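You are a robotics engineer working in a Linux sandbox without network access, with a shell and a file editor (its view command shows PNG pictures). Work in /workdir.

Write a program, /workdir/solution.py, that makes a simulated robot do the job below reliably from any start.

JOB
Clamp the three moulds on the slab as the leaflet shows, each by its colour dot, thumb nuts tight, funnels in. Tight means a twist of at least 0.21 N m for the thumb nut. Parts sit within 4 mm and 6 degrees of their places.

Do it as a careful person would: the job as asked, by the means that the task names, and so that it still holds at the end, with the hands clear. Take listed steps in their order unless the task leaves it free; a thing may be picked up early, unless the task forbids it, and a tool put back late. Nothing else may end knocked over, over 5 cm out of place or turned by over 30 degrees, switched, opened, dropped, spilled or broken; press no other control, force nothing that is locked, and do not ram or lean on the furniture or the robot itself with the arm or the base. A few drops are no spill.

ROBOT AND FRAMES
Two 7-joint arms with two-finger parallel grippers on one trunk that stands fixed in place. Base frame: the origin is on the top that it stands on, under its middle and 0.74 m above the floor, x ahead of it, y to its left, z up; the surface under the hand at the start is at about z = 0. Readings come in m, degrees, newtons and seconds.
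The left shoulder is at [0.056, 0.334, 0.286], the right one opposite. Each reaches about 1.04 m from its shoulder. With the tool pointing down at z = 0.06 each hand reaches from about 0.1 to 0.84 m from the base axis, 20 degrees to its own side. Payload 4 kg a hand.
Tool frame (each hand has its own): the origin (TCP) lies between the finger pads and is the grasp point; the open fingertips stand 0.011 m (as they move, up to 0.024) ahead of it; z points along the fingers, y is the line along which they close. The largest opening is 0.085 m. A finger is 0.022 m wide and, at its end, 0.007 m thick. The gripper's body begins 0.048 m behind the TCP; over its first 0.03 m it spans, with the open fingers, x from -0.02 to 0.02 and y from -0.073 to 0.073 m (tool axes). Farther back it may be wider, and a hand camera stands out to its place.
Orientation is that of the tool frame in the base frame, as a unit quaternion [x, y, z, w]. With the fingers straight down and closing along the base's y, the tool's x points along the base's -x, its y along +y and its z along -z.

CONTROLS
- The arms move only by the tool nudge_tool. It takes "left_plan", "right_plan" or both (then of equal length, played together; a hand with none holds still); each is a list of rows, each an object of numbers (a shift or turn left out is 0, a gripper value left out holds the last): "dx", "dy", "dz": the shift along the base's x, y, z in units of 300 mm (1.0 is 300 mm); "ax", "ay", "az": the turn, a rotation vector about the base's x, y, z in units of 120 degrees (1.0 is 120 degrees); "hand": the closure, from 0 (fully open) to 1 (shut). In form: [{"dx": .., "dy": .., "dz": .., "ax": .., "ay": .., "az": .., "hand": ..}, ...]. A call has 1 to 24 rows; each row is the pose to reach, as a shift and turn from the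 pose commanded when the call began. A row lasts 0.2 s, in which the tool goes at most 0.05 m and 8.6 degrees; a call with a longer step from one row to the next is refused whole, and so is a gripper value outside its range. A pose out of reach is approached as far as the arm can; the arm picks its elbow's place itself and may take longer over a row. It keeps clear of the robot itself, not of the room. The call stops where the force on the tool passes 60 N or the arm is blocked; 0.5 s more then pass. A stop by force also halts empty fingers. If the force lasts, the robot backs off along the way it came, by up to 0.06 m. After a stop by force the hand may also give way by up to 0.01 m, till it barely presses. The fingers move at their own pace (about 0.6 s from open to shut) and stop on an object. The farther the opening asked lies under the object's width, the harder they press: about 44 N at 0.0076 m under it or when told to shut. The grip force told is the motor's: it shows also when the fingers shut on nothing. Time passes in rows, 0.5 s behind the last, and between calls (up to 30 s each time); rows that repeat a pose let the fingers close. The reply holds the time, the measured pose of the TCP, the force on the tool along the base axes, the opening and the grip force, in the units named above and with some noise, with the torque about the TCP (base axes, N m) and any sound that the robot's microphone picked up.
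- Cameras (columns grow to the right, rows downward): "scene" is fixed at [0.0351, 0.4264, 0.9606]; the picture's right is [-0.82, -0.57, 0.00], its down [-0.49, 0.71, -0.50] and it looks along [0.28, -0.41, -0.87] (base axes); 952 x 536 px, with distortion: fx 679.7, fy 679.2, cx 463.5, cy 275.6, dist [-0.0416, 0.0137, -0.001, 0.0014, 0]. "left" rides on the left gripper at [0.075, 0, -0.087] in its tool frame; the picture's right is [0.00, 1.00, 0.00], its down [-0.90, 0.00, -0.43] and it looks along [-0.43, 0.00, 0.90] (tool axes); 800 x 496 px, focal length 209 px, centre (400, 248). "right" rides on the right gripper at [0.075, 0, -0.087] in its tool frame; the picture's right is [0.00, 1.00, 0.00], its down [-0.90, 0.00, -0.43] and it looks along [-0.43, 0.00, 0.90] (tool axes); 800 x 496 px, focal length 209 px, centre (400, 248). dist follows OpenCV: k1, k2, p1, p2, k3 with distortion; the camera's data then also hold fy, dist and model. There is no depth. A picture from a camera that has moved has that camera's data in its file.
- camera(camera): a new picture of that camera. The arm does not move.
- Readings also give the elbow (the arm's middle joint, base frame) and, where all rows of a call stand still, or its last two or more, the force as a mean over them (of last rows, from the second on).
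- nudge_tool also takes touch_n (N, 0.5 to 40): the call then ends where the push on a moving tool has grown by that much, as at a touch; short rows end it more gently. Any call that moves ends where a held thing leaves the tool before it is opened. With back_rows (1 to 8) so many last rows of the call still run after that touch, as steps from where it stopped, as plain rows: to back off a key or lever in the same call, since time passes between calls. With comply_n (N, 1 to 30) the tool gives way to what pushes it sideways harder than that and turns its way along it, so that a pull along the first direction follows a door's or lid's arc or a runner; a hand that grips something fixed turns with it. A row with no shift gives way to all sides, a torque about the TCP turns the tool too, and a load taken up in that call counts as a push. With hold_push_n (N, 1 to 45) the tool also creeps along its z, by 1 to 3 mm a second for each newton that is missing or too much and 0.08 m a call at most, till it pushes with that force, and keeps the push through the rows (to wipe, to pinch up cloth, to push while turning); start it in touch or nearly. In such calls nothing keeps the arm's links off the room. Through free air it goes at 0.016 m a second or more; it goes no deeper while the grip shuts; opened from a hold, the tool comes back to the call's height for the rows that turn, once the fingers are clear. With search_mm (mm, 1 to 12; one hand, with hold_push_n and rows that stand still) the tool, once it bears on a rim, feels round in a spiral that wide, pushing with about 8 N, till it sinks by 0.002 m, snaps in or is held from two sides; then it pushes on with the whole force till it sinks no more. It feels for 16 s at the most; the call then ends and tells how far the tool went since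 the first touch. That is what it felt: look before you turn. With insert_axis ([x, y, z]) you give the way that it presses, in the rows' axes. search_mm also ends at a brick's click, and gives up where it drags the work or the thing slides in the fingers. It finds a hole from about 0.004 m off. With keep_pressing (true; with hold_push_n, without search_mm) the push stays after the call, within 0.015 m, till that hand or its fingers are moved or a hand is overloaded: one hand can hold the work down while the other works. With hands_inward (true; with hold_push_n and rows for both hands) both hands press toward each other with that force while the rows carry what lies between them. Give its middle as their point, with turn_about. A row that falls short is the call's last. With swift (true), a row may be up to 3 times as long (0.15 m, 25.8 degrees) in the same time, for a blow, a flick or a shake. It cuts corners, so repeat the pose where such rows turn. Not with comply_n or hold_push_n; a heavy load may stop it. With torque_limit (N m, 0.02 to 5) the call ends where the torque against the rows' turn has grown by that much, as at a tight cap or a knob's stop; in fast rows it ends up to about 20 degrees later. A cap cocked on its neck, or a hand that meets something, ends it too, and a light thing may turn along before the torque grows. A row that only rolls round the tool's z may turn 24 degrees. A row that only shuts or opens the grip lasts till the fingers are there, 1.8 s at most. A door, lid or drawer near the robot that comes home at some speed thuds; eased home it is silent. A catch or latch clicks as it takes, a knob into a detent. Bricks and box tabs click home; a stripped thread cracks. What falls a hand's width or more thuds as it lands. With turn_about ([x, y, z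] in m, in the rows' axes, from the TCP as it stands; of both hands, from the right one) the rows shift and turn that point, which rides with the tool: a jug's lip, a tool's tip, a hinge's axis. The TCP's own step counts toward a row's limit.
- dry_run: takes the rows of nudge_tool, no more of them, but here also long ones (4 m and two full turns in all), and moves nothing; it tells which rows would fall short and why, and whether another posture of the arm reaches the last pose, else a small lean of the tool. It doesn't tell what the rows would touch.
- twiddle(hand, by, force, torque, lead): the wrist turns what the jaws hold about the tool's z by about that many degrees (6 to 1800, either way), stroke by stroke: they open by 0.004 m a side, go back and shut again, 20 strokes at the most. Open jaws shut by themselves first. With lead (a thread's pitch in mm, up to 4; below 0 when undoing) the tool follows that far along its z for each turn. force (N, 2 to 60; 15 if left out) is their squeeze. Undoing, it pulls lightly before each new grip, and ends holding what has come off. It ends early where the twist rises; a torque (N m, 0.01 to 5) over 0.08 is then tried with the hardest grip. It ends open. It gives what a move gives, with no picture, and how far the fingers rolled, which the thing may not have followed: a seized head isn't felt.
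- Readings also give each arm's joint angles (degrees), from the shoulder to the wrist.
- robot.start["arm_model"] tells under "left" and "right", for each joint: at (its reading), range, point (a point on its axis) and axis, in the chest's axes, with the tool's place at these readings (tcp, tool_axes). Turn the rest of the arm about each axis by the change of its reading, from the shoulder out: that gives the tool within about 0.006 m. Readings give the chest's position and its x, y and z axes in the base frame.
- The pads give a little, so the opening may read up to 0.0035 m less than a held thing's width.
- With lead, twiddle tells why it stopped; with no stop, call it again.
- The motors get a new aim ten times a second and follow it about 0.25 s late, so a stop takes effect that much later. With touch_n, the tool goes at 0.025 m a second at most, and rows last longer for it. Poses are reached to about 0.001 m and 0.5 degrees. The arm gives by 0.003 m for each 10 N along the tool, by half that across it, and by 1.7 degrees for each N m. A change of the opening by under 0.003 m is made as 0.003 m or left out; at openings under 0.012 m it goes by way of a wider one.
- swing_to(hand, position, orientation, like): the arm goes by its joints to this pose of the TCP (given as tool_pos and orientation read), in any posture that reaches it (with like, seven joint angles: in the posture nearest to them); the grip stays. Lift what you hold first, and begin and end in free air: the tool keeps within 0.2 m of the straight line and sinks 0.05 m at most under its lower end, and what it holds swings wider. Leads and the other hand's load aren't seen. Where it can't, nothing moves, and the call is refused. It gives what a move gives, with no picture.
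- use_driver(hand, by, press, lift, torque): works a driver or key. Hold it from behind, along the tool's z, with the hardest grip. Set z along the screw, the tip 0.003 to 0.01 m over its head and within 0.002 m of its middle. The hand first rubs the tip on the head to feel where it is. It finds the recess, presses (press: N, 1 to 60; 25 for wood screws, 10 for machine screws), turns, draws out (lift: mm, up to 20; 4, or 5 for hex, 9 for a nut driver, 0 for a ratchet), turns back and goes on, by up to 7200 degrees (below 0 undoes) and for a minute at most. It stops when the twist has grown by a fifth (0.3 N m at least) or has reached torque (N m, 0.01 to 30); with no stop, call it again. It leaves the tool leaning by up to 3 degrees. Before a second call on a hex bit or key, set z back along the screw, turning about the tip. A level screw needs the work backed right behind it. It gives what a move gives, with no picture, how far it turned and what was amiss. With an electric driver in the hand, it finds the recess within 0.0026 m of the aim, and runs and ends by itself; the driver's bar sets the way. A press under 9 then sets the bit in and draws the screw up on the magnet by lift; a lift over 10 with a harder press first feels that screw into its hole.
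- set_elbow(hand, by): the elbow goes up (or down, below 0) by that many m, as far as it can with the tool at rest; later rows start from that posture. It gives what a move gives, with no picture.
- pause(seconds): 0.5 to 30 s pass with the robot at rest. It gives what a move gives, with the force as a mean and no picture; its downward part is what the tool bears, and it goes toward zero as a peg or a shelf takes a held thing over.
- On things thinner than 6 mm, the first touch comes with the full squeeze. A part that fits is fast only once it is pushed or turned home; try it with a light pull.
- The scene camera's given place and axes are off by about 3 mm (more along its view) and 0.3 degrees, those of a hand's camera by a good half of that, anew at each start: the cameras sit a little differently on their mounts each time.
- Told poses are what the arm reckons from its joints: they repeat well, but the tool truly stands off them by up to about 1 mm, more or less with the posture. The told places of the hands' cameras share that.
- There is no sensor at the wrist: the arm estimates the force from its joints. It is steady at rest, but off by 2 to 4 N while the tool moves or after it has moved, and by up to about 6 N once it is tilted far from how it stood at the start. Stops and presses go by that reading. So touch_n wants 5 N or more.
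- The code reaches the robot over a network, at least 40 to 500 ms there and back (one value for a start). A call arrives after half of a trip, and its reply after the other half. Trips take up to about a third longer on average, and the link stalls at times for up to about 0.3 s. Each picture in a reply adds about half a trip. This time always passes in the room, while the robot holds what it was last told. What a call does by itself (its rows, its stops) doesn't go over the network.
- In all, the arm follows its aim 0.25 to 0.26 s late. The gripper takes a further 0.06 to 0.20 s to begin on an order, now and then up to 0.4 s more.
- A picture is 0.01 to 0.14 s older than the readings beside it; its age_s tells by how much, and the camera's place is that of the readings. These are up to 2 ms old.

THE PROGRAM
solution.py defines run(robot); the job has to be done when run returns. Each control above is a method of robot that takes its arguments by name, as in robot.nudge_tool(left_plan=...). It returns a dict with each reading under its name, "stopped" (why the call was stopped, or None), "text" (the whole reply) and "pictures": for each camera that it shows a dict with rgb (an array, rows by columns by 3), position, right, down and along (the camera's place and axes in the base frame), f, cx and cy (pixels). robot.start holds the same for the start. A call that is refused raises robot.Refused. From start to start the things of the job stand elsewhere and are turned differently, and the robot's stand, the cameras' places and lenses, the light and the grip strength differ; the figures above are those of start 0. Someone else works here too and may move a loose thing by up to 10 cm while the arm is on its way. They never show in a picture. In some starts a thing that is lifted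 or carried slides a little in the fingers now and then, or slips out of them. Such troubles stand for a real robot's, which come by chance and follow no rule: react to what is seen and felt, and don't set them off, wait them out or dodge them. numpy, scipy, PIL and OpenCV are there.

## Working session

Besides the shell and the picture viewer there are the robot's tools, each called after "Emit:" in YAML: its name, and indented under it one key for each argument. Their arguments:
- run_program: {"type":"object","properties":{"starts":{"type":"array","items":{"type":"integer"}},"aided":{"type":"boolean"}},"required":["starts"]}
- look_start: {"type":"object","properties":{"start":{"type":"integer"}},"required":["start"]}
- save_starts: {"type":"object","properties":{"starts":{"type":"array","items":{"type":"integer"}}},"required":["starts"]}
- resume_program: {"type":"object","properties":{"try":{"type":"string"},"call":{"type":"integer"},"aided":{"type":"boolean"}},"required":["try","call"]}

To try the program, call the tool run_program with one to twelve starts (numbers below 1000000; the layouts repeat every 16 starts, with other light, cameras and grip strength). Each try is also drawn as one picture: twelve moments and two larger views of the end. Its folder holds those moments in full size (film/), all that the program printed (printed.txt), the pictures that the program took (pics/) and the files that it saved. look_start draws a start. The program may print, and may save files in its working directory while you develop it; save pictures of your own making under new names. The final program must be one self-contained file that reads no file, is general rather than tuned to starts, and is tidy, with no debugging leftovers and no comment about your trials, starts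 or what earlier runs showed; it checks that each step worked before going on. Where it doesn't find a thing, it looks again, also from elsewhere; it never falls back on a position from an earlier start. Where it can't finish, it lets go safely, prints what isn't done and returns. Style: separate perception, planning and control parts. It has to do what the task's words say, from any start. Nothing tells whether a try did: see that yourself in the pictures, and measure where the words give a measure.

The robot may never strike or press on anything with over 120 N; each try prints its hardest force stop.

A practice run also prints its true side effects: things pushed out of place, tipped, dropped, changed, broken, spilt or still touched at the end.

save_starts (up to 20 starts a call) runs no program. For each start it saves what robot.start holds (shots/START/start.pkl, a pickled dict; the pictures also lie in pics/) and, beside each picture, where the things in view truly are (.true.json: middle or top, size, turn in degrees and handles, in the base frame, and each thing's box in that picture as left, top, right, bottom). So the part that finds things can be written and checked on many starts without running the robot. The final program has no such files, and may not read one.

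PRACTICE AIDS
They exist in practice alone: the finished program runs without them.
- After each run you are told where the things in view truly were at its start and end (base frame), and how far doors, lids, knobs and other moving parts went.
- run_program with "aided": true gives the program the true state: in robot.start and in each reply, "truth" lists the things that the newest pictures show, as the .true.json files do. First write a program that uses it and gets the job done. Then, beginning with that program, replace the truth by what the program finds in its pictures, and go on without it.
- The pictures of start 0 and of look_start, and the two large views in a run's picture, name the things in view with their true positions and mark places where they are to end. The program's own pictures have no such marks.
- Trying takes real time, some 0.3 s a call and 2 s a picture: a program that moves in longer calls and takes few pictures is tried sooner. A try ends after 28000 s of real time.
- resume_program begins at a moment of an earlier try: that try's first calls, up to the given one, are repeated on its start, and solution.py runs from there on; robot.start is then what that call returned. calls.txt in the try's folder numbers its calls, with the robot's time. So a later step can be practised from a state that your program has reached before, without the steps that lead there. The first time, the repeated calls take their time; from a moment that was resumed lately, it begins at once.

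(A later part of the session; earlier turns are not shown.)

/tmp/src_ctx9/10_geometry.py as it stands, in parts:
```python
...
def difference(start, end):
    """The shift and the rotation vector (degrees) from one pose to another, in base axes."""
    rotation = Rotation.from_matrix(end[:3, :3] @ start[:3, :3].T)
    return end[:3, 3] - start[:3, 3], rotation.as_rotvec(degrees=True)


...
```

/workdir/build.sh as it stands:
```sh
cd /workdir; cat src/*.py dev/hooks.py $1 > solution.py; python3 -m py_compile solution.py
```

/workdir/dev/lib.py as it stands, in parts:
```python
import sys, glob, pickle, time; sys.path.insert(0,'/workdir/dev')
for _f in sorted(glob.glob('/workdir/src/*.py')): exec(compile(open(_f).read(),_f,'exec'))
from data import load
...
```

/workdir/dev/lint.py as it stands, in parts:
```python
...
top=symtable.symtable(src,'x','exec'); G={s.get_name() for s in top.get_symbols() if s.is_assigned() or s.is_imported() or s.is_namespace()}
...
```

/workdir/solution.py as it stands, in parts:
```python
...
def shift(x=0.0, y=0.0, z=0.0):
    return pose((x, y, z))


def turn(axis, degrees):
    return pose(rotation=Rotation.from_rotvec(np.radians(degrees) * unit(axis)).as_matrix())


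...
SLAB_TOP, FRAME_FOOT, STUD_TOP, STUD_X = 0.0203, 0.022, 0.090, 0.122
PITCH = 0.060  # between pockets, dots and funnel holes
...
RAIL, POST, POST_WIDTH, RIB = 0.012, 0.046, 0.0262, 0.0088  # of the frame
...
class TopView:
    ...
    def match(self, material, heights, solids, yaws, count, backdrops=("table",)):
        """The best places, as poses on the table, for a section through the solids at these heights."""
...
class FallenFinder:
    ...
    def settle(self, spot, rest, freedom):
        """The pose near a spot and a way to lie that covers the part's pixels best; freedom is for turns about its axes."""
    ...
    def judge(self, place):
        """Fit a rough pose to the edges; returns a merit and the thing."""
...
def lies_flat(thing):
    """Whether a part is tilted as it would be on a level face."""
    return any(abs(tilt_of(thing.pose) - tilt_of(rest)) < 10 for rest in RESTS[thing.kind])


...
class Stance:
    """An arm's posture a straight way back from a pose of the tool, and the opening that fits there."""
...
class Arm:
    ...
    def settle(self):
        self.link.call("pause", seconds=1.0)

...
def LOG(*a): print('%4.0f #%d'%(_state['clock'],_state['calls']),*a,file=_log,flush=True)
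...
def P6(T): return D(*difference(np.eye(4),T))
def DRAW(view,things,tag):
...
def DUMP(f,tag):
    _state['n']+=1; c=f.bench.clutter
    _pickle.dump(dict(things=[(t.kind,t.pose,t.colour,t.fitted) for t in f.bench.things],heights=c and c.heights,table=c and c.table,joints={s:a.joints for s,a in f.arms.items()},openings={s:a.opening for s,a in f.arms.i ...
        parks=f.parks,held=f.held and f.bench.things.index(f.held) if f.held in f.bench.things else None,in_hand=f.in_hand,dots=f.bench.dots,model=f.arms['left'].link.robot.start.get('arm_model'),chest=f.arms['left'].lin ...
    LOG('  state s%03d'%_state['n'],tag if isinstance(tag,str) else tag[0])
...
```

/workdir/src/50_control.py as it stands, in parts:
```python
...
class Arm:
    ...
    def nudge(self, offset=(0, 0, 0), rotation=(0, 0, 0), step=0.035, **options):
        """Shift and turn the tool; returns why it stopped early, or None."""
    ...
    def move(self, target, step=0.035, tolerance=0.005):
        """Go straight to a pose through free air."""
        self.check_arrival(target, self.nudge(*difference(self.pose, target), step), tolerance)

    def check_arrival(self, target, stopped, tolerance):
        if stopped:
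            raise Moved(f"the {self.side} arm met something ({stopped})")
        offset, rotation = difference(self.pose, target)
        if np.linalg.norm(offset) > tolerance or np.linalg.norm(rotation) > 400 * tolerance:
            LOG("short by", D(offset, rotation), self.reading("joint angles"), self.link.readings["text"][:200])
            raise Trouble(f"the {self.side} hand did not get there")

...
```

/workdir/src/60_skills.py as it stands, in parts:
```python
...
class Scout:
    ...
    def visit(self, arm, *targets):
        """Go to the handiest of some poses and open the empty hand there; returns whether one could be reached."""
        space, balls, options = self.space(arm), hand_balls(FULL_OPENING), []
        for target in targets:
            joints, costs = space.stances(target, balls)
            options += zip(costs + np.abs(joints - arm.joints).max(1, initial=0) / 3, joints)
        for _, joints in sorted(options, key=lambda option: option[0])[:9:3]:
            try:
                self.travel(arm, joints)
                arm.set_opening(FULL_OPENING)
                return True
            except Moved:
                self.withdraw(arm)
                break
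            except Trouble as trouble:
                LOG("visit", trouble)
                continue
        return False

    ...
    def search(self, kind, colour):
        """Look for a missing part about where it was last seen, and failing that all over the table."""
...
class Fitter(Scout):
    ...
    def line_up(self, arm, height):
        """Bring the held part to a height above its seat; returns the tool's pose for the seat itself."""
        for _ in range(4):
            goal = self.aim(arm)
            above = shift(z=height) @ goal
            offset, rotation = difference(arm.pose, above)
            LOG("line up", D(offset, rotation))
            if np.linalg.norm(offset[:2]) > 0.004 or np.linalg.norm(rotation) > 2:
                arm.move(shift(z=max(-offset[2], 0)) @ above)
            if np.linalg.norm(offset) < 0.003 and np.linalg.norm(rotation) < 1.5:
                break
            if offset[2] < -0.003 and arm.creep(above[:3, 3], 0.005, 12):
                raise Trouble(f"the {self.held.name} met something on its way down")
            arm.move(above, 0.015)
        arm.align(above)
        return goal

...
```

View /tmp/w/a.png

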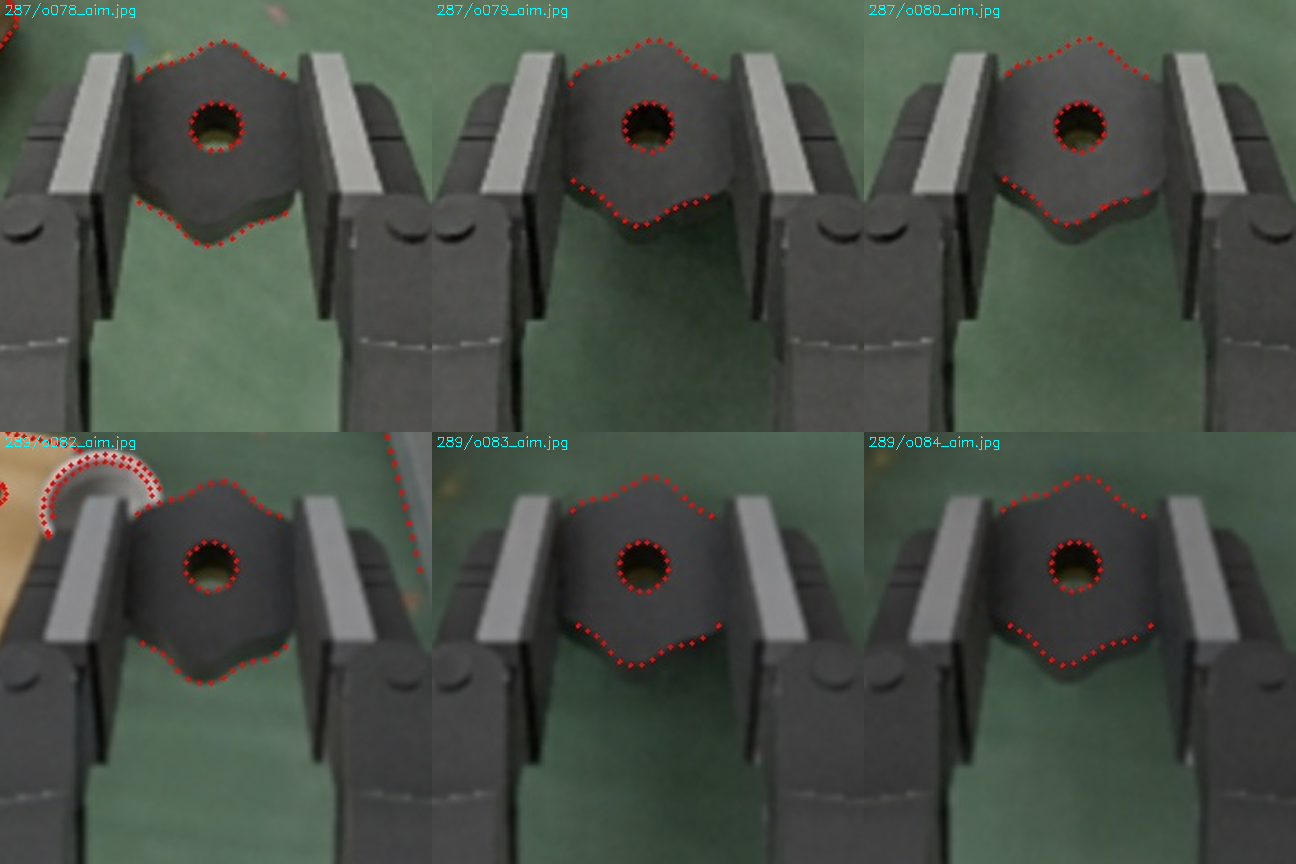

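```bash
cd /workdir; python3 - <<'E'
def sub(f,a,b):
    s=open('src/'+f).read(); assert s.count(a)==1,(f,a,s.count(a)); open('src/'+f,'w').write(s.replace(a,b))
f='60_skills.py'
sub(f,'''        """Bring the held part to a height above its seat; returns the tool's pose for the seat itself."""
        for _ in range(4):
''','''        """Bring the held part to a height above its seat; returns the tool's pose for the seat itself."""
        for _ in range(4 if self.transfer.seat.anchor else 1):
''')
sub(f,'''            except Trouble as trouble:
                LOG("visit", trouble)
                continue
''','''            except Trouble:
                LOG("visit failed")
                continue
''')
sub('50_control.py','''        self.check_arrival(target, self.nudge(*difference(self.pose, target), step), tolerance)
''','''        self.check_arrival(target, self.nudge(*difference(self.pose, target), step), tolerance)
''')
E
cat > dev/strip.py <<'E'
import glob,re
s=''.join(open(f).read() for f in sorted(glob.glob('/workdir/src/*.py')))
out=[l for l in s.split('\n') if not re.match(r'\s*(LOG\(|DRAW\(|for view in close: DRAW\()',l)]
s=re.sub(r'\n{4,}','\n\n\n','\n'.join(out)).rstrip('\n')+'\n'
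assert not re.search(r'\b(LOG|DRAW|P6|DUMP)\b|\bD\(',s)
compile(s,'solution.py','exec')
open('/workdir/solution.py','w').write(s); print(len(s.split('\n')),'lines; longest',max(map(len,s.split('\n'))))
E
python3 dev/strip.py; python3 dev/lint.py solution.py; awk 'length>140{print FNR": "length}' solution.py | tr '\n' ' '; cat src/00_header.py src/10_geometry.py
```

```text
2662 lines; longest 145
unused local just_outside surface
unused local centre outline
unused local rest flanks
unused local back hand_balls
unused local thickness hand_balls
unused local section match
unused local yaw match
unused local points nearest_views
unused local flips find_long
unused local place find_mould_halves
unused local cup lying_guesses
unused local solids lying_guesses
unused local model lying_guesses
unused local points lying_guesses
unused local size has_its_shade
unused local points read_dots
unused local labels read_dots
unused local count find_leaflet
unused local up find_leaflet
unused local facing find_leaflet
unused local points genexpr
unused local ring overspill
unused local ways guesses
unused local points brass_share
unused local axes __init__
unused local points balls
unused local axes balls
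unused local spins set_down
unused local link __init__
unused local has_sight look_round
unused local height look_round
unused local back look_round
unused local name genexpr
unused local below funnels_on
unused local others holder_seat
never used: ['run']
self/arm/bench attrs not defined: ['CARRY_HEIGHT', 'CELL', 'LEVELS', 'STEP', 'TALLEST']
1084: 145 1148: 143 1719: 142 1809: 142 """Clamp three moulds on the slab: frame, blocks, covers, bar, thumb nuts, funnels."""

import copy
import itertools
from contextlib import suppress
from dataclasses import dataclass, field, replace
from functools import cached_property

import cv2
import numpy as np
from scipy import ndimage
from scipy.sparse.csgraph import shortest_path
from scipy.spatial.transform import Rotation

# ============================================================================
# Geometry: poses are 4 x 4 matrices, lengths are metres, angles are degrees
# ============================================================================

X, Y, Z = np.eye(3)


def pose(position=(0, 0, 0), rotation=np.eye(3)):
    matrix = np.eye(4)
    matrix[:3, :3], matrix[:3, 3] = rotation, position
    return matrix


def shift(x=0.0, y=0.0, z=0.0):
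    return pose((x, y, z))


def turn(axis, degrees):
    return pose(rotation=Rotation.from_rotvec(np.radians(degrees) * unit(axis)).as_matrix())


def unit(vector):
    vector = np.asarray(vector, float)
    return vector / np.maximum(np.linalg.norm(vector, axis=-1, keepdims=True), 1e-12)


def inverse(matrix):
    return pose(-matrix[:3, :3].T @ matrix[:3, 3], matrix[:3, :3].T)


def apply(matrix, points):
    return np.asarray(points, float) @ matrix[:3, :3].T + matrix[:3, 3]


def twist(step):
    """The pose for six numbers: a shift and a rotation vector in radians."""
    return pose(step[:3], Rotation.from_rotvec(step[3:]).as_matrix())


def difference(start, end):
    """The shift and the rotation vector (degrees) from one pose to another, in base axes."""
    rotation = Rotation.from_matrix(end[:3, :3] @ start[:3, :3].T)
    return end[:3, 3] - start[:3, 3], rotation.as_rotvec(degrees=True)


def between(start, end, share):
    offset, rotation = difference(start, end)
    turned = Rotation.from_rotvec(share * rotation, degrees=True).as_matrix()
    return pose(start[:3, 3] + share * offset, turned @ start[:3, :3])


def distance(first, second):
    return float(np.linalg.norm(first[:3, 3] - second[:3, 3]))


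def angle(first, second):
    return float(np.degrees(np.arccos(np.clip(unit(first) @ unit(second), -1, 1))))


def yaw_of(matrix):
    return float(np.degrees(np.arctan2(matrix[1, 0], matrix[0, 0])))


def tilt_of(matrix):
    return angle(matrix[:3, 2], Z)


def along(axis, position=(0, 0, 0)):
    """A pose whose z lies on the given axis, reached from upright by the shortest turn."""
    hinge = np.cross(Z, axis)
    return pose(position) @ turn(hinge if np.linalg.norm(hinge) > 1e-9 else X, angle(Z, axis))


def turns_of(place, count):
    return [place @ turn(Z, yaw) for yaw in np.arange(count) * 360 / count]


DOWN = turn(Y, 180)


class Solid:
    """A box, or a cylinder along its z, used for hiding and for clearance."""

    def __init__(self, place, half, is_round=False):
        self.place, self.half, self.is_round = place, np.asarray(half, float), is_round

    @classmethod
    def box(cls, xs, ys, zs):
        spans = np.array([xs, ys, zs], float)
        return cls(pose(spans.mean(1)), np.abs(spans[:, 1] - spans[:, 0]) / 2)

    @classmethod
    def rod(cls, start, end, radius):
        start, end = np.array(start, float), np.array(end, float)
        half = (radius, radius, np.linalg.norm(end - start) / 2)
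        return cls(along(end - start, (start + end) / 2), half, True)

    def moved(self, matrix):
        return Solid(matrix @ self.place, self.half, self.is_round)

    def local(self, points):
        return (points - self.place[:3, 3]) @ self.place[:3, :3]

    def gap(self, points):
        """The signed distance of points from the surface."""
        local = np.abs(self.local(points))
        if self.is_round:
            over = np.stack([np.hypot(local[..., 0], local[..., 1]), local[..., 2]], -1) - self.half[1:]
        else:
            over = local - self.half
        return np.linalg.norm(np.maximum(over, 0), axis=-1) + np.minimum(over.max(-1), 0)

    def hides(self, eye, points, grow=0.0):
        """Whether the solid, grown by a margin, lies between the eye and each point."""
        enter, leave = self.crossing(eye, points, grow)
        return np.maximum(enter, 0) < np.minimum(leave, 1)

    def crossing(self, eye, points, grow=0.0):
        """At what shares of the way from the eye to each point the line enters and leaves the solid."""
        start, half = self.local(eye), self.half + grow
        ray = self.local(points) - start
        ray[np.abs(ray) < 1e-9] = 1e-9
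        first, second = (-half - start) / ray, (half - start) / ray
        enter, leave = np.minimum(first, second), np.maximum(first, second)
        if self.is_round:
            square = (ray[:, :2] ** 2).sum(1)
            middle = -(ray[:, :2] @ start[:2]) / square
            reach = middle ** 2 - (start[:2] @ start[:2] - half[0] ** 2) / square
            reach = np.sign(reach) * np.sqrt(np.abs(reach))
            enter[:, :2], leave[:, :2] = (middle - reach)[:, None], (middle + reach)[:, None]
        return enter.max(1), leave.min(1)

    def corners(self):
        if self.is_round:
            ring = circle(1.0, 12)[:, :2]
            points = [(x, y, z) for x, y in ring for z in (-1, 1)]
        else:
            points = list(itertools.product((-1, 1), repeat=3))
        return apply(self.place, np.array(points) * self.half)

    def surface(self, spacing):
        """Rows of a point on the surface and its outward normal, which is as long as its patch is large."""
        def cuts(half):
            count = int(np.clip(round(2 * half / spacing), 1, 24))
            return (2 * np.arange(count) + 1 - count) * half / count

        rows = []
        if self.is_round:
            (radius, _, half), ring = self.half, circle(1.0, 14)
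            for z in cuts(half):
                rows.append(np.hstack([radius * ring + z * Z, ring * 4 * np.pi * radius * half / len(cuts(half)) / 14]))
            for side, share in itertools.product((-1, 1), (0.5, 0.87)):
                rows.append(np.hstack([share * radius * ring + side * half * Z, np.tile(side * np.pi * radius ** 2 / 28 * Z, (14, 1))]))
        for axis, side in itertools.product(range(3), () if self.is_round else (-1, 1)):
            lines = [[side * half] if index == axis else cuts(half) for index, half in enumerate(self.half)]
            points = np.array(list(itertools.product(*lines)))
            area = 4 * self.half.prod() / self.half[axis] / len(points)
            rows.append(np.hstack([points, np.tile(side * area * np.eye(3)[axis], (len(points), 1))]))
        rows = np.vstack(rows)
        return np.hstack([apply(self.place, rows[:, :3]), rows[:, 3:] @ self.place[:3, :3].T])


def circle(radius, count):
    turns = np.linspace(0, 2 * np.pi, count, endpoint=False)
    return radius * np.stack([np.cos(turns), np.sin(turns), 0 * turns], 1)
```

```bash
cd /workdir; sed -n 1,214p src/35_detection.py; cat src/40_planning.py
```

```text
# ============================================================================
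# Perception: finding the parts and everything else that stands on the table
# ============================================================================

WORK_AREA = ((-0.15, 1.02), (-0.85, 0.85))
CUP = 0.038  # the height of the middle of a funnel's cup
POOR_AGREEMENT, GOOD_AGREEMENT, CLOSE_AGREEMENT = 0.5, 0.6, 0.8
SURE_AGREEMENT = {"nut": GOOD_AGREEMENT, "funnel": 0.75}  # a round outline fits fairly well in wrong poses too


def grid(area, cell, height=0.0):
    xs, ys = (np.arange(low, high, cell) for low, high in area)
    return np.stack(np.broadcast_arrays(xs[:, None], ys, height), -1)


class TopView:
    """What several views agree on about an area of the table, as seen from straight above."""

    CELL = 0.003

    def __init__(self, views, area):
        self.views, self.ground, self.layers = views, grid(area, self.CELL), {}
        self.weights = [np.linalg.norm(self.ground - view.eye, axis=2) ** -3 for view in views]

    def labels(self, heights):
        """Each view's labels at these heights over each cell."""
        for height in set(heights) - set(self.layers):
            self.layers[height] = [view.labels_at(self.ground + height * Z) for view in self.views]
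        return np.stack([self.layers[height] for height in heights], 1)

    def evidence(self, material, heights, backdrops):
        """For each cell, how surely the material (None for any) fills it and how surely it lies bare, from 1 to -1."""
        labels = self.labels(heights)
        seen = (labels != UNSEEN).all(1) * np.array(self.weights)
        bare = is_among(labels, *backdrops)
        likeness = is_among(labels, material) + 0.6 * is_among(labels, AKIN.get(material)) if material else ~bare
        filled, bare = (likeness.min(1) * seen).sum(0) / np.maximum(seen.sum(0), 1e-6), bare.any((0, 1))
        known = seen.any(0)
        return np.float32(known * (2 * filled - 1)), np.float32(known * (2 * bare * (1 - filled) - 1))

    def match(self, material, heights, solids, yaws, count, backdrops=("table",)):
        """The best places, as poses on the table, for a section through the solids at these heights."""
        filled, bare = self.evidence(material, heights, backdrops)
        radius = max(np.linalg.norm(solid.corners()[:, :2], axis=1).max() for solid in solids) + 0.015
        cells = np.arange(-int(radius / self.CELL), int(radius / self.CELL) + 1) * self.CELL
        section = np.stack(np.broadcast_arrays(cells[:, None], cells, np.mean(heights)), -1)
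        scores = []
        for yaw in yaws:
            gap = np.min([solid.moved(turn(Z, yaw)).gap(section) for solid in solids], 0)
            inside, around = np.float32(gap < 0), np.float32((gap > 0.004) & (gap < 0.013))
            scores.append(cv2.filter2D(filled, -1, 0.6 * inside / inside.sum(), borderType=cv2.BORDER_CONSTANT)
                          + cv2.filter2D(bare, -1, 0.4 * around / around.sum(), borderType=cv2.BORDER_CONSTANT))
        best, turns = np.max(scores, 0), np.argmax(scores, 0)
        peaks = np.argwhere((best == ndimage.maximum_filter(best, 9)) & (best > 0.3))
        places = []
        for peak in map(tuple, peaks[np.argsort(-best[tuple(peaks.T)])]):
            if len(places) < count and all(np.linalg.norm(self.ground[peak] - place[:3, 3]) > 0.02 for place in places):
                places.append(pose(self.ground[peak]) @ turn(Z, yaws[turns[peak]]))
        return places


def solids_of(things, *without):
    return [solid for thing in things if thing not in without for solid in thing.solids()]


def region_of(view, solids, margin, share=0.0):
    """The pixels that some solids cover, each grown by a margin and by a share of its size."""
    region = np.zeros(view.labels.shape, np.uint8)
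    for solid in solids:
        corners = Solid(solid.place, solid.half + margin + share * solid.half.max(), solid.is_round).corners()
        corners = np.linspace(corners[:, None], corners, 9).reshape(-1, 3)
        corners = corners[view.depth(corners) > 0.02]
        if len(corners):
            cv2.fillConvexPoly(region, cv2.convexHull(np.rint(view.project(corners)).astype(np.int32)), 1)
    return region > 0


def depth_map(view, solids):
    """For each pixel, the depth of the nearest of some solids; far where there is none."""
    depths = np.full(view.labels.shape, 10, np.float32)
    for solid in solids:
        region = region_of(view, [solid], -0.001)
        enter = solid.crossing(view.eye, view.eye + view.rays(np.argwhere(region)[:, ::-1]))[0]
        depths[region] = np.minimum(depths[region], enter)
    return depths


def nearest_views(views, thing, solids, count=1):
    """The views that show most of the thing, and show it largest."""
    points = apply(thing.pose, thing.shape.edges[::5, :3])
    merits = np.array([view.shows(points, solids).mean() ** 2 / np.linalg.norm(view.eye - thing.middle) for view in views])
    return [views[index] for index in np.argsort(-merits)[:count] if merits[index] >= 0.4 * merits.max()]


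def confirm(views, guess, things, spread):
    """Fit a guess in its best view and check it in the next best; returns a merit and the thing."""
    solids = [solid for other in things if distance(other.pose, guess.pose) < 0.3 for solid in other.solids()]
    best, *others = nearest_views(views, guess, solids, 3)
    fits = [fit_outline([best], guess, solids, spread)]
    if fits[0].points < 20 or fits[0].agreement < POOR_AGREEMENT:
        return 0.0, guess
    thing = Thing(guess.kind, fits[0].pose, guess.colour)
    fits += [fit_outline([view], thing, solids, np.minimum(spread, spread_of(2, 2, 1, 1, 1, 2))) for view in others]
    strays = [0] + [np.linalg.norm(replace(thing, pose=fit.pose).middle - thing.middle) for fit in fits[1:]]
    merits = [fit.agreement - 30 * max(stray - 0.003, 0) * (thing.kind in ROUND) for fit, stray in zip(fits, strays)]
    return np.average(merits, weights=[fit.points for fit in fits]), thing


def pour_hole_score(views, thing):
    """Above zero for the narrow hole of a cover, below zero for the wide cavity of a block."""
    view = nearest_views(views, thing, ())[0]
    inner, middle, outer = (view.shades(apply(thing.pose, circle(radius, 24) + thing.shape.size[2] * Z)).mean()
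                            for radius in (0.003, 0.0095, 0.0175))
    return (middle - inner) - 2 * (outer - middle)


def supports_under(point, things, play=0.003):
    """The heights at which a funnel standing about at this point may have its foot, the table's first."""
    heights = [0.0]
    for thing in things:
        x, y = apply(inverse(thing.pose), point)[:2]
        if thing.kind in ("bar", "holder") and (np.abs([x, y]) < thing.shape.size[:2] / 2 + play).all():
            top, to_hole = thing.pose[2, 3] + thing.shape.size[2], min(np.hypot(x - station, y) for station in STATIONS)
            heights += [top] + [top - SPOUT] * int(top > SPOUT and to_hole < play + 0.003)
    return heights


def lying_funnel(cup, yaw, tilt=LYING_TILT):
    return pose(cup) @ turn(Z, yaw) @ turn(Y, tilt) @ shift(z=-CUP)


class Finder:
    """Finds the parts that are still missing in some views of an area."""

    def __init__(self, views, area, known):
        self.views, self.top, self.things = views, TopView(views, area), list(known)

    def find(self, wanted):
        """The things found for a list of kinds and colours."""
        known = len(self.things)
        for kind, heights, step in (("slab", (0.003, 0.018), 4), ("frame", (0.007,), 3),
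                                    ("bar", (0.006,), 3), ("holder", (0.003, 0.024), 5)):
            if (kind, "") in wanted:
                self.find_long(kind, heights, step)
        for colour in COLOURS:
            self.find_mould_halves(colour, [kind for kind in ("block", "cover") if (kind, colour) in wanted])
        self.find_greys([kind for kind, _ in wanted if kind in ("nut", "funnel")])
        return self.things[known:]

    def is_taken(self, guess):
        """Whether a thing that looks like it is already known to be there."""
        alike = [thing for thing in self.things if thing.material in (guess.material, AKIN.get(guess.material))]
        return any(thing.bounds().gap(guess.middle) < 0.008 for thing in alike)

    def ranked(self, guesses, spread):
        results = [confirm(self.views, guess, self.things, spread) for guess in guesses if not self.is_taken(guess)]
        return sorted((result for result in results if result[0] > POOR_AGREEMENT), key=lambda result: -result[0])

    def find_long(self, kind, heights, step):
        places = self.top.match(Thing(kind, np.eye(4)).material, heights, SHAPES[kind].solids, range(0, 180, step), 3)
        flips = (0, 180) if kind == "slab" else (0,)
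        guesses = [Thing(kind, place @ turn(Z, flip)) for place in places for flip in flips]
        self.things += [thing for _, thing in self.ranked(guesses, spread_of(5, 5, 1, 0.2, 0.2, 2))[:1]]

    def find_mould_halves(self, colour, kinds):
        if not kinds:
            return
        places = self.top.match(colour, (0.003, 0.02), SHAPES["cover"].solids, range(0, 180, 15), 4)
        halves = []
        for place in places:
            guesses = [Thing("block", place @ turn(Z, yaw), colour) for yaw in (0, 90)]
            halves += self.ranked(guesses, spread_of(3, 3, 1, 0.2, 0.2, 8))[:1]
        halves = [thing for _, thing in sorted(halves, key=lambda half: -half[0])[:len(kinds)]]
        scores = [pour_hole_score(self.views, thing) for thing in halves]
        for thing, score in zip(halves, scores):
            thing.kind = "cover" if score > (np.mean(scores) if len(halves) == 2 else 0) else "block"
            if thing.kind in kinds:
                self.things.append(thing)

    def find_greys(self, kinds):
        """Nuts and funnels; a funnel may stand, sit in the holder or lie on its side."""
        if not kinds:
            return
        disc, backdrops = [Solid.rod((0, 0, 0), (0, 0, 0.1), 0.014)], ("table", "wood", "brown")
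        low, high, higher = (self.top.match("grey", heights, disc, (0,), len(kinds) + 4, backdrops)
                             for heights in ((0.012, 0.02), (0.032, 0.043), (0.044, 0.055)))
        results = []
        if "nut" in kinds:
            guesses = [Thing("nut", place @ turn(Z, yaw)) for place in low for yaw in (0, 30)]
            results += self.ranked(guesses, spread_of(3, 3, 1, 0.2, 0.2, 10))
        if "funnel" in kinds:
            guesses = [Thing("funnel", shift(z=height) @ place) for place in high + higher
                       for height in supports_under(place[:3, 3], self.things, 0.008)]
            results += self.ranked(guesses, spread_of(4, 4, 1, 0.2, 0.2, 0.2))
            guesses = [guess for place in low for guess in self.lying_guesses(place)]
            results += self.ranked(guesses, spread_of(4, 4, 2, 3, 3, 12))
        kinds = list(kinds)
        for _, thing in sorted(results, key=lambda result: -result[0]):
            if thing.kind in kinds and not self.is_taken(thing) and self.has_its_shade(thing):
                kinds.remove(thing.kind)
                self.things.append(thing)

    def lying_guesses(self, place):
        """The three likeliest ways for a funnel to lie at a place."""
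        spine = [(0.003, 0), (0.008, 0), (0.013, 0), (0.02, 0.008), (0.03, 0.014), (0.041, 0.016)]
        body = np.array([(0, side * radius, z) for z, radius in spine for side in (-1, 0, 1)])
        beyond = np.array([(0, side * radius, z) for z, radius in ((0.01, 0.011), (0.02, 0.017), (0.054, 0.008)) for side in (-1, 1)])
        cup = 0.019 + min(max(supports_under(place[:3, 3], self.things)), BAR)
        poses = [lying_funnel(apply(place @ turn(Z, yaw), (back, 0, cup)), yaw)
                 for yaw, back in itertools.product(range(0, 360, 15), (0.002, 0.007))]
        solids = solids_of([thing for thing in self.things if distance(thing.pose, place) < 0.2])
        scores = 0
        for model, weight in ((body, 1), (beyond, -0.4)):
            points = np.array([apply(guess, model) for guess in poses])
# ============================================================================
# Planning: kinematics, clearance, routes and the choice of grasps
# ============================================================================

SWIVELS = np.array([0, 15, -15, 30, -30, 50, -50, 70, -70])


class Chain:
    """One arm's kinematics; joint angles are in radians, one posture to a row."""

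    def __init__(self, model, chest):
        self.reference, self.limits = np.radians(model["at"]), np.radians(model["range"])
        self.points, self.axes = np.array(model["point"]) + chest, unit(model["axis"])
        self.cross = np.array([np.cross(np.eye(3), axis) for axis in self.axes])
        self.tool = pose(np.array(model["tcp"]) + chest, Rotation.from_matrix(np.array(model["tool_axes"]).T).as_matrix())
        points, axes, tool = (value[0] for value in self.forward(np.zeros((1, 7))))
        self.signs, self.upright_tool = np.sign([axes[i, 2 - i % 2] for i in range(7)]), tool[:3, :3]
        self.shoulder = np.r_[points[0, :2], points[1, 2]]
        self.upper, self.fore, self.hand = np.diff([points[1, 2], points[3, 2], points[5, 2], tool[2, 3]])
        self.column = Solid.rod(self.shoulder * [1, 1, 0], self.shoulder, 0.05)

    def forward(self, joints):
        """Each joint's point and axis, and the tool's pose."""
        change, link = joints - self.reference, np.tile(np.eye(4), (len(joints), 1, 1))
        points, axes = np.empty((2, len(joints), 7, 3))
        for i, cross in enumerate(self.cross):
            rotation = link[:, :3, :3]
            points[:, i], axes[:, i] = rotation @ self.points[i] + link[:, :3, 3], rotation @ self.axes[i]
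            sine, cosine = np.sin(change[:, i, None, None]), np.cos(change[:, i, None, None])
            rotation[:] = rotation @ (np.eye(3) + sine * cross + (1 - cosine) * (cross @ cross))
            link[:, :3, 3] = points[:, i] - rotation @ self.points[i]
        return points, axes, link @ self.tool

    def tool_at(self, joints):
        return self.forward(joints[None])[2][0]

    def follow(self, joints, target, rounds=3):
        """The postures after the least joint motion to a pose, and whether each is valid there."""
        for _ in range(rounds):
            points, axes, tool = self.forward(joints)
            rotation = Rotation.from_matrix(target[:3, :3] @ tool[:, :3, :3].transpose(0, 2, 1)).as_rotvec()
            error = np.hstack([target[:3, 3] - tool[:, :3, 3], rotation])
            rates = np.concatenate([np.cross(axes, tool[:, None, :3, 3] - points), axes], 2)
            normal = rates.transpose(0, 2, 1) @ rates + 1e-5 * np.eye(6)
            joints = joints + (rates @ np.linalg.solve(normal, error[..., None]))[..., 0]
        return joints, (np.abs(error).max(1) < 0.002) & (self.leeway(joints) > 2)

    def leeway(self, joints):
        """Degrees from the nearest joint limit or from the straight wrist and elbow."""
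        to_limit = np.minimum(joints - self.limits[:, 0], self.limits[:, 1] - joints).min(-1)
        return np.degrees(np.minimum(to_limit, np.minimum(np.abs(joints[..., 5]) - 0.1, joints[..., 3] - 0.25)))

    def postures(self, target):
        """Postures that reach a pose, from elbow up to elbow well aside, with their swivels."""
        wrist = target[:3, 3] - self.hand * target[:3, 2] - self.shoulder
        reach = np.linalg.norm(wrist)
        if not 0.235 < reach < self.upper + self.fore - 0.004:
            return np.zeros((0, 7)), np.zeros(0)
        cosine = (self.upper ** 2 + reach ** 2 - self.fore ** 2) / (2 * self.upper * reach)
        aside, swivel = unit(np.cross(Z, wrist)), np.radians(SWIVELS)[:, None]
        outward = np.cos(swivel) * np.cross(wrist / reach, aside) + np.sin(swivel) * aside
        upper = cosine * wrist / reach + np.sqrt(1 - cosine ** 2) * outward
        fore = unit(wrist - self.upper * upper)
        hinge = unit(np.cross(upper, fore))
        shoulder = euler_zyz(np.stack([np.cross(hinge, upper), hinge, upper], 2))
        leaning_back = np.abs(shoulder[:, 2]) > 2.2
        shoulder[leaning_back] = shoulder[leaning_back] * [1, -1, 1] - np.pi * np.sign(shoulder[leaning_back]) * [1, 0, 1]
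        hand = euler_zyz(np.stack([np.cross(hinge, fore), hinge, fore], 1) @ target[:3, :3] @ self.upright_tool.T)
        joints = np.column_stack([shoulder, np.arccos((upper * fore).sum(1)), hand]) * self.signs
        joints, valid = self.follow(joints, target, 5)
        return joints[valid], SWIVELS[valid]

    def blockers(self, joints):
        """Generous solids about the column, the upper arm, the forearm and the hand."""
        points, _, tool = (value[0] for value in self.forward(joints[None]))
        return [Solid.rod(self.shoulder * [1, 1, 0], self.shoulder + 0.06 * Z, 0.056), Solid.rod(points[1], points[3], 0.065),
                Solid.rod(points[3], points[5], 0.06), Solid.rod(points[5], apply(tool, 0.03 * Z), 0.1)]

    def balls(self, joints, tool_balls):
        """Centres and radii of balls that cover the arm, then of those that ride on the tool."""
        points, axes, tool = self.forward(joints)
        centres = [points[:, i] + reach * axes[:, i] for i in (1, 3, 5) for reach in (-0.025, 0.025)]
        centres += [points[:, i] + share * (points[:, i + 2] - points[:, i]) for i, count in ((1, 8), (3, 7))
                    for share in np.arange(1, count) / count]
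        radii = [0.056] * 4 + [0.046] * 2 + [0.053] * 7 + [0.047] * 6
        riding = tool_balls[:, :3] @ tool[:, :3, :3].transpose(0, 2, 1) + tool[:, None, :3, 3]
        return np.concatenate([np.stack(centres, 1), riding], 1), np.r_[radii, tool_balls[:, 3]]


ARM_BALLS = 19
SHOULDER_BALLS = [0, 1, 6]  # the arm's balls that hardly move
FAR_BALLS = np.r_[4:6, 16:ARM_BALLS]  # the arm's balls that can meet its own column


def euler_zyz(rotations):
    return np.column_stack([np.arctan2(rotations[:, 1, 2], rotations[:, 0, 2]),
                            np.arccos(np.clip(rotations[:, 2, 2], -1, 1)),
                            np.arctan2(rotations[:, 2, 1], -rotations[:, 2, 0])])


def load_balls(kind, in_tool):
    """Small balls along the edges of a held part, in the tool frame."""
    points = SHAPES[kind].edges[::4, :3]
    return np.column_stack([apply(in_tool, points), np.full(len(points), 0.001)])


class Space:
    """What one arm has to keep clear of."""

    def __init__(self, chain, things, clutter, other_chain, other_joints):
        self.chain, self.clutter = chain, clutter
        self.solids = [solid for thing in things for solid in thing.solids()]
        self.centres = np.array([solid.place[:3, 3] for solid in self.solids]).reshape(-1, 3)
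        self.extents = np.array([np.linalg.norm(solid.half) for solid in self.solids])
        self.body = TRUNK + [other_chain.column]
        centres, radii = other_chain.balls(other_joints[None], hand_balls(FULL_OPENING))
        self.other = np.column_stack([centres[0], radii])[radii > 0.012]

    def room(self, joints, tool_balls):
        """For each posture, the least free distance; the arm and the robot's body count with margins."""
        centres, radii = self.chain.balls(joints, tool_balls)
        padded = radii + np.where(np.arange(len(radii)) < ARM_BALLS, 0.012, np.where(radii > 0.02, 0.005, 0))
        gaps = np.minimum(centres[..., 2], self.clutter.gap(centres) if self.clutter else 1)
        gaps[:, SHOULDER_BALLS] = 1
        gaps = np.minimum(gaps, np.minimum(centres[..., 0] + 0.35, 0.92 - np.abs(centres[..., 1])))
        low = (centres[..., 2] - padded).min(0) < 0.32
        if low.any() and self.solids:
            points = centres[:, low]
            outside = np.maximum(points.min((0, 1)) - self.centres, self.centres - points.max((0, 1))).max(1)
            for index in np.flatnonzero(outside < self.extents + 0.1):
                gaps[:, low] = np.minimum(gaps[:, low], self.solids[index].gap(points))
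        body = np.min([solid.gap(centres) for solid in self.body], 0)
        far = np.r_[FAR_BALLS, ARM_BALLS:len(radii)]
        body[:, far] = np.minimum(body[:, far], self.chain.column.gap(centres[:, far]))
        big = radii > 0.012
        apart = np.linalg.norm(centres[:, big, None] - self.other[:, :3], axis=3) - self.other[:, 3]
        body[:, big] = np.minimum(body[:, big], apart.min(2) - 0.02)
        return np.minimum(gaps - padded, body - radii - np.where(big, 0.008, 0.006)).min(1)

    def glide(self, joints, start, end, tool_balls):
        """The postures after a straight move of the tool, and the room on the way (-1 if it fails)."""
        offset, rotation = difference(start, end)
        steps = int(max(np.linalg.norm(offset) / 0.015, np.linalg.norm(rotation) / 5)) + 1
        way, valid = [joints], np.ones(len(joints), bool)
        for step in range(1, steps + 1):
            joints, reached = self.chain.follow(joints, between(start, end, step / steps))
            way.append(joints)
            valid &= reached
        room = self.room(np.concatenate(way), tool_balls).reshape(steps + 1, -1).min(0)
        return joints, np.where(valid, room, -1.0)

    def can_swing(self, start, end, tool_balls, margin):
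        """Whether the joints can go straight from one posture to another."""
        steps = int(np.abs((end - start) * [1, 1, 1, 1, 0.6, 0.6, 0.4]).max() / 0.035) + 3
        way = np.linspace(start, end, steps)
        tools = self.chain.forward(way)[2]
        if (tools[:, 2, 2] > max(tools[0, 2, 2], tools[-1, 2, 2], -0.8) + 0.15).any():
            return False
        needed = np.minimum(margin, self.room(way[[0, -1]], tool_balls) - 0.003)
        eased = np.array([np.linalg.norm(tools[:, :3, 3] - tools[i, :3, 3], axis=1) for i in (0, -1)])
        needed = np.minimum(margin, (needed[:, None] + 0.25 * eased).min(0))
        return all((self.room(way[i::4], tool_balls) > needed[i::4]).all() for i in range(min(4, steps)))

    def route(self, start, end, tool_balls):
        """Postures to swing through, ending with the given one, or None; a roomy route is tried first."""
        if self.can_swing(start, end, tool_balls, 0.022):
            return [end]
        stops = self.raised([start, (start + end) / 2, end])
        if route := self.connect(start, end, stops, tool_balls, 0.022):
            return route
        scatter = np.random.default_rng(0).normal(0, 0.12, (60, 7)) * np.linspace(0.5, 3, 60)[:, None]
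        extra = np.vstack([start + scatter[::2], end + scatter[1::2]])
        extra = extra[(self.chain.leeway(extra) > 5) & (self.chain.forward(extra)[2][:, 2, 2] < -0.5)]
        return self.connect(start, end, stops + list(extra), tool_balls, 0.007)

    def connect(self, start, end, stops, tool_balls, margin):
        """The shortest chain of free swings by way of some stops."""
        nodes = [start] + [stop for stop in stops if self.room(stop[None], tool_balls)[0] > margin] + [end]
        lengths, links = np.abs(np.array(nodes)[:, None] - np.array(nodes)).max(2) + 0.25, {}
        for _ in range(200):
            before = shortest_path(lengths, directed=False, indices=0, return_predecessors=True)[1]
            path = [len(nodes) - 1]
            while before[path[0]] >= 0:
                path.insert(0, before[path[0]])
            if len(path) == 1:
                return None
            for pair in zip(path, path[1:]):
                if pair not in links:
                    links[pair] = self.can_swing(nodes[pair[0]], nodes[pair[1]], tool_balls, margin)
                if not links[pair]:
                    lengths[pair] = lengths[pair[::-1]] = 0
                    break
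            else:
                return [nodes[index] for index in path[1:]]
        return None

    def raised(self, postures):
        """Possible stops on a route: above the given postures, and drawn to a handy reach."""
        stops = []
        for joints in postures:
            tool = self.chain.tool_at(joints)
            outward = (tool[:3, 3] - self.chain.shoulder) * [1, 1, 0]
            for rise, reach in itertools.product((0.04, 0.1, 0.2, 0.32), (None, 0.3, 0.48)):
                target = shift(z=rise) @ tool
                if reach is not None:
                    target = inverse(along(-tool[:3, 2])) @ pose(rotation=tool[:3, :3])
                    target[:3, 3] = tool[:3, 3] + unit(outward) * reach - outward + rise * Z
                moved = joints[None]
                for share in (0.25, 0.5, 0.75, 1):
                    moved, valid = self.chain.follow(moved, between(tool, target, share))
                if valid[0]:
                    stops.append(moved[0])
        return stops

    def stances(self, target, tool_balls, way=np.zeros(3), load=None):
        """The postures, a way back from a pose, from which the tool can go straight to it, with their costs."""
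        joints, swivels = self.chain.postures(target)
        if len(joints):
            valid = self.room(joints, tool_balls) > 0
            joints, swivels = joints[valid], swivels[valid]
        if not len(joints):
            return joints, np.zeros(0)
        back, room = self.glide(joints, target, pose(way) @ target, tool_balls)
        for share in () if load is None else (0.5, 0.75, 1):
            room = np.minimum(room, self.room(joints + share * (back - joints), load))
        spare = np.minimum(self.room(joints + 0.25 * (back - joints), tool_balls), self.room(back, tool_balls))
        leeway = np.minimum(self.chain.leeway(joints), self.chain.leeway(back))
        costs = np.abs(swivels) / 60 + np.maximum(0, 15 - leeway) / 6 + np.maximum(0, 0.012 - spare) / 0.006
        return back[room > 0], costs[room > 0]
```

```bash
cd /workdir && python3 dev/strip.py && wc -l solution.py && python3 -m py_compile solution.py && awk 'length>140{print FILENAME": "FNR": "length}' solution.py && ls runs | tail -5 && grep -n "truth\|LOG\|DRAW\|open(" solution.py | head
```

```text
2662 lines; longest 145
2661 solution.py
solution.py: 1084: 145
solution.py: 1148: 143
solution.py: 1719: 142
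solution.py: 1809: 142
027_start286
027_start287
027_start288
027_start289
027_start290
```

```bash
cd /workdir && for n in 1084 1148 1719 1809; do sed -n "$((n-2)),$((n+1))p" solution.py; echo ---; done
```

```text
            for height in (0.008, 0.03, 0.05, 0.075):
                solids = [solid.moved(shift(z=height - 0.008)) for solid in self.thing.shape.solids]
                spots += [shift(z=height) @ place for place in top.match(self.thing.material, (height,), solids, range(0, 180, 4), 2, backdrops)]
            return spots
---
        rests = [rest for rest in RESTS[self.thing.kind] if quarter_turns(rest) < 2 or self.thing.kind not in SOFT]
        ways = [(rest, Z) for rest in (rests if self.thing.kind in ROUND else rests[:1])] + [(rest, X + Y + Z) for rest in rests]
        results = [max((self.judge(self.settle(spot, *way)) for way in ways), key=lambda result: result[0] * (1 + 0.07 * lies_flat(result[1])))
                   for spot in self.spots()] + [self.judge(hint) for hint in hints]
---
        lines = [(shift(x) @ line, across, cost + abs(x) / 0.03) for line, across, cost in lines for x in np.linspace(-0.12, 0.12, 9)]
    for side in (-1, 1) if kind == "frame" else ():
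        lines += [(shift(side * PITCH / 2, 0, RAIL / 2) @ turn(Z, 90), RIB, 4), (shift(side * STUD_X, 0, 0.031) @ turn(Z, 90), POST_WIDTH, 4)]
    return [(place, across, cost) for line, across, cost in lines for place in turns_of(line, 2)]
---
                if len(starts):
                    costs += (rank if way is way_out else 4) + 0.7 * tighter
                    return [Stance(starts[np.abs(starts - ends[i]).max(1).argmin()], tool, way, grasp.width + gap, costs[i], way_out, ends[i])
                            for i in np.argsort(costs)[:3]]
---
```

```bash
cd /workdir && cp -r src /tmp/src_ctx10 && python3 - <<'E'
import re,glob
def rep(old,new):
    n=0
    for f in glob.glob('src/*.py'):
        s=open(f).read()
        if old in s:
            assert s.count(old)==1
            open(f,'w').write(s.replace(old,new)); n+=1
    assert n==1,(old,n)
rep("""                spots += [shift(z=height) @ place for place in top.match(self.thing.material, (height,), solids, range(0, 180, 4), 2, backdrops)]
""","""                places = top.match(self.thing.material, (height,), solids, range(0, 180, 4), 2, backdrops)
                spots += [shift(z=height) @ place for place in places]
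""")
rep("""        results = [max((self.judge(self.settle(spot, *way)) for way in ways), key=lambda result: result[0] * (1 + 0.07 * lies_flat(result[1])))
""","""        results = [max((self.judge(self.settle(spot, *way)) for way in ways),
                       key=lambda result: result[0] * (1 + 0.07 * lies_flat(result[1])))
""")
rep("""        lines += [(shift(side * PITCH / 2, 0, RAIL / 2) @ turn(Z, 90), RIB, 4), (shift(side * STUD_X, 0, 0.031) @ turn(Z, 90), POST_WIDTH, 4)]
""","""        lines += [(shift(side * PITCH / 2, 0, RAIL / 2) @ turn(Z, 90), RIB, 4),
                  (shift(side * STUD_X, 0, 0.031) @ turn(Z, 90), POST_WIDTH, 4)]
""")
rep("""                    return [Stance(starts[np.abs(starts - ends[i]).max(1).argmin()], tool, way, grasp.width + gap, costs[i], way_out, ends[i])
                            for i in np.argsort(costs)[:3]]
""","""                    return [Stance(starts[np.abs(starts - ends[i]).max(1).argmin()], tool, way, grasp.width + gap, costs[i],
                                   way_out, ends[i]) for i in np.argsort(costs)[:3]]
""")
E
python3 dev/strip.py && python3 -m py_compile solution.py && python3 dev/lint.py solution.py | grep -v "unused local" | head; md5sum solution.py
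```

```text
2665 lines; longest 140
never used: ['run']
self/arm/bench attrs not defined: ['CARRY_HEIGHT', 'CELL', 'LEVELS', 'STEP', 'TALLEST']
9134346629239b2d32c95b19b31a2704  solution.py
```

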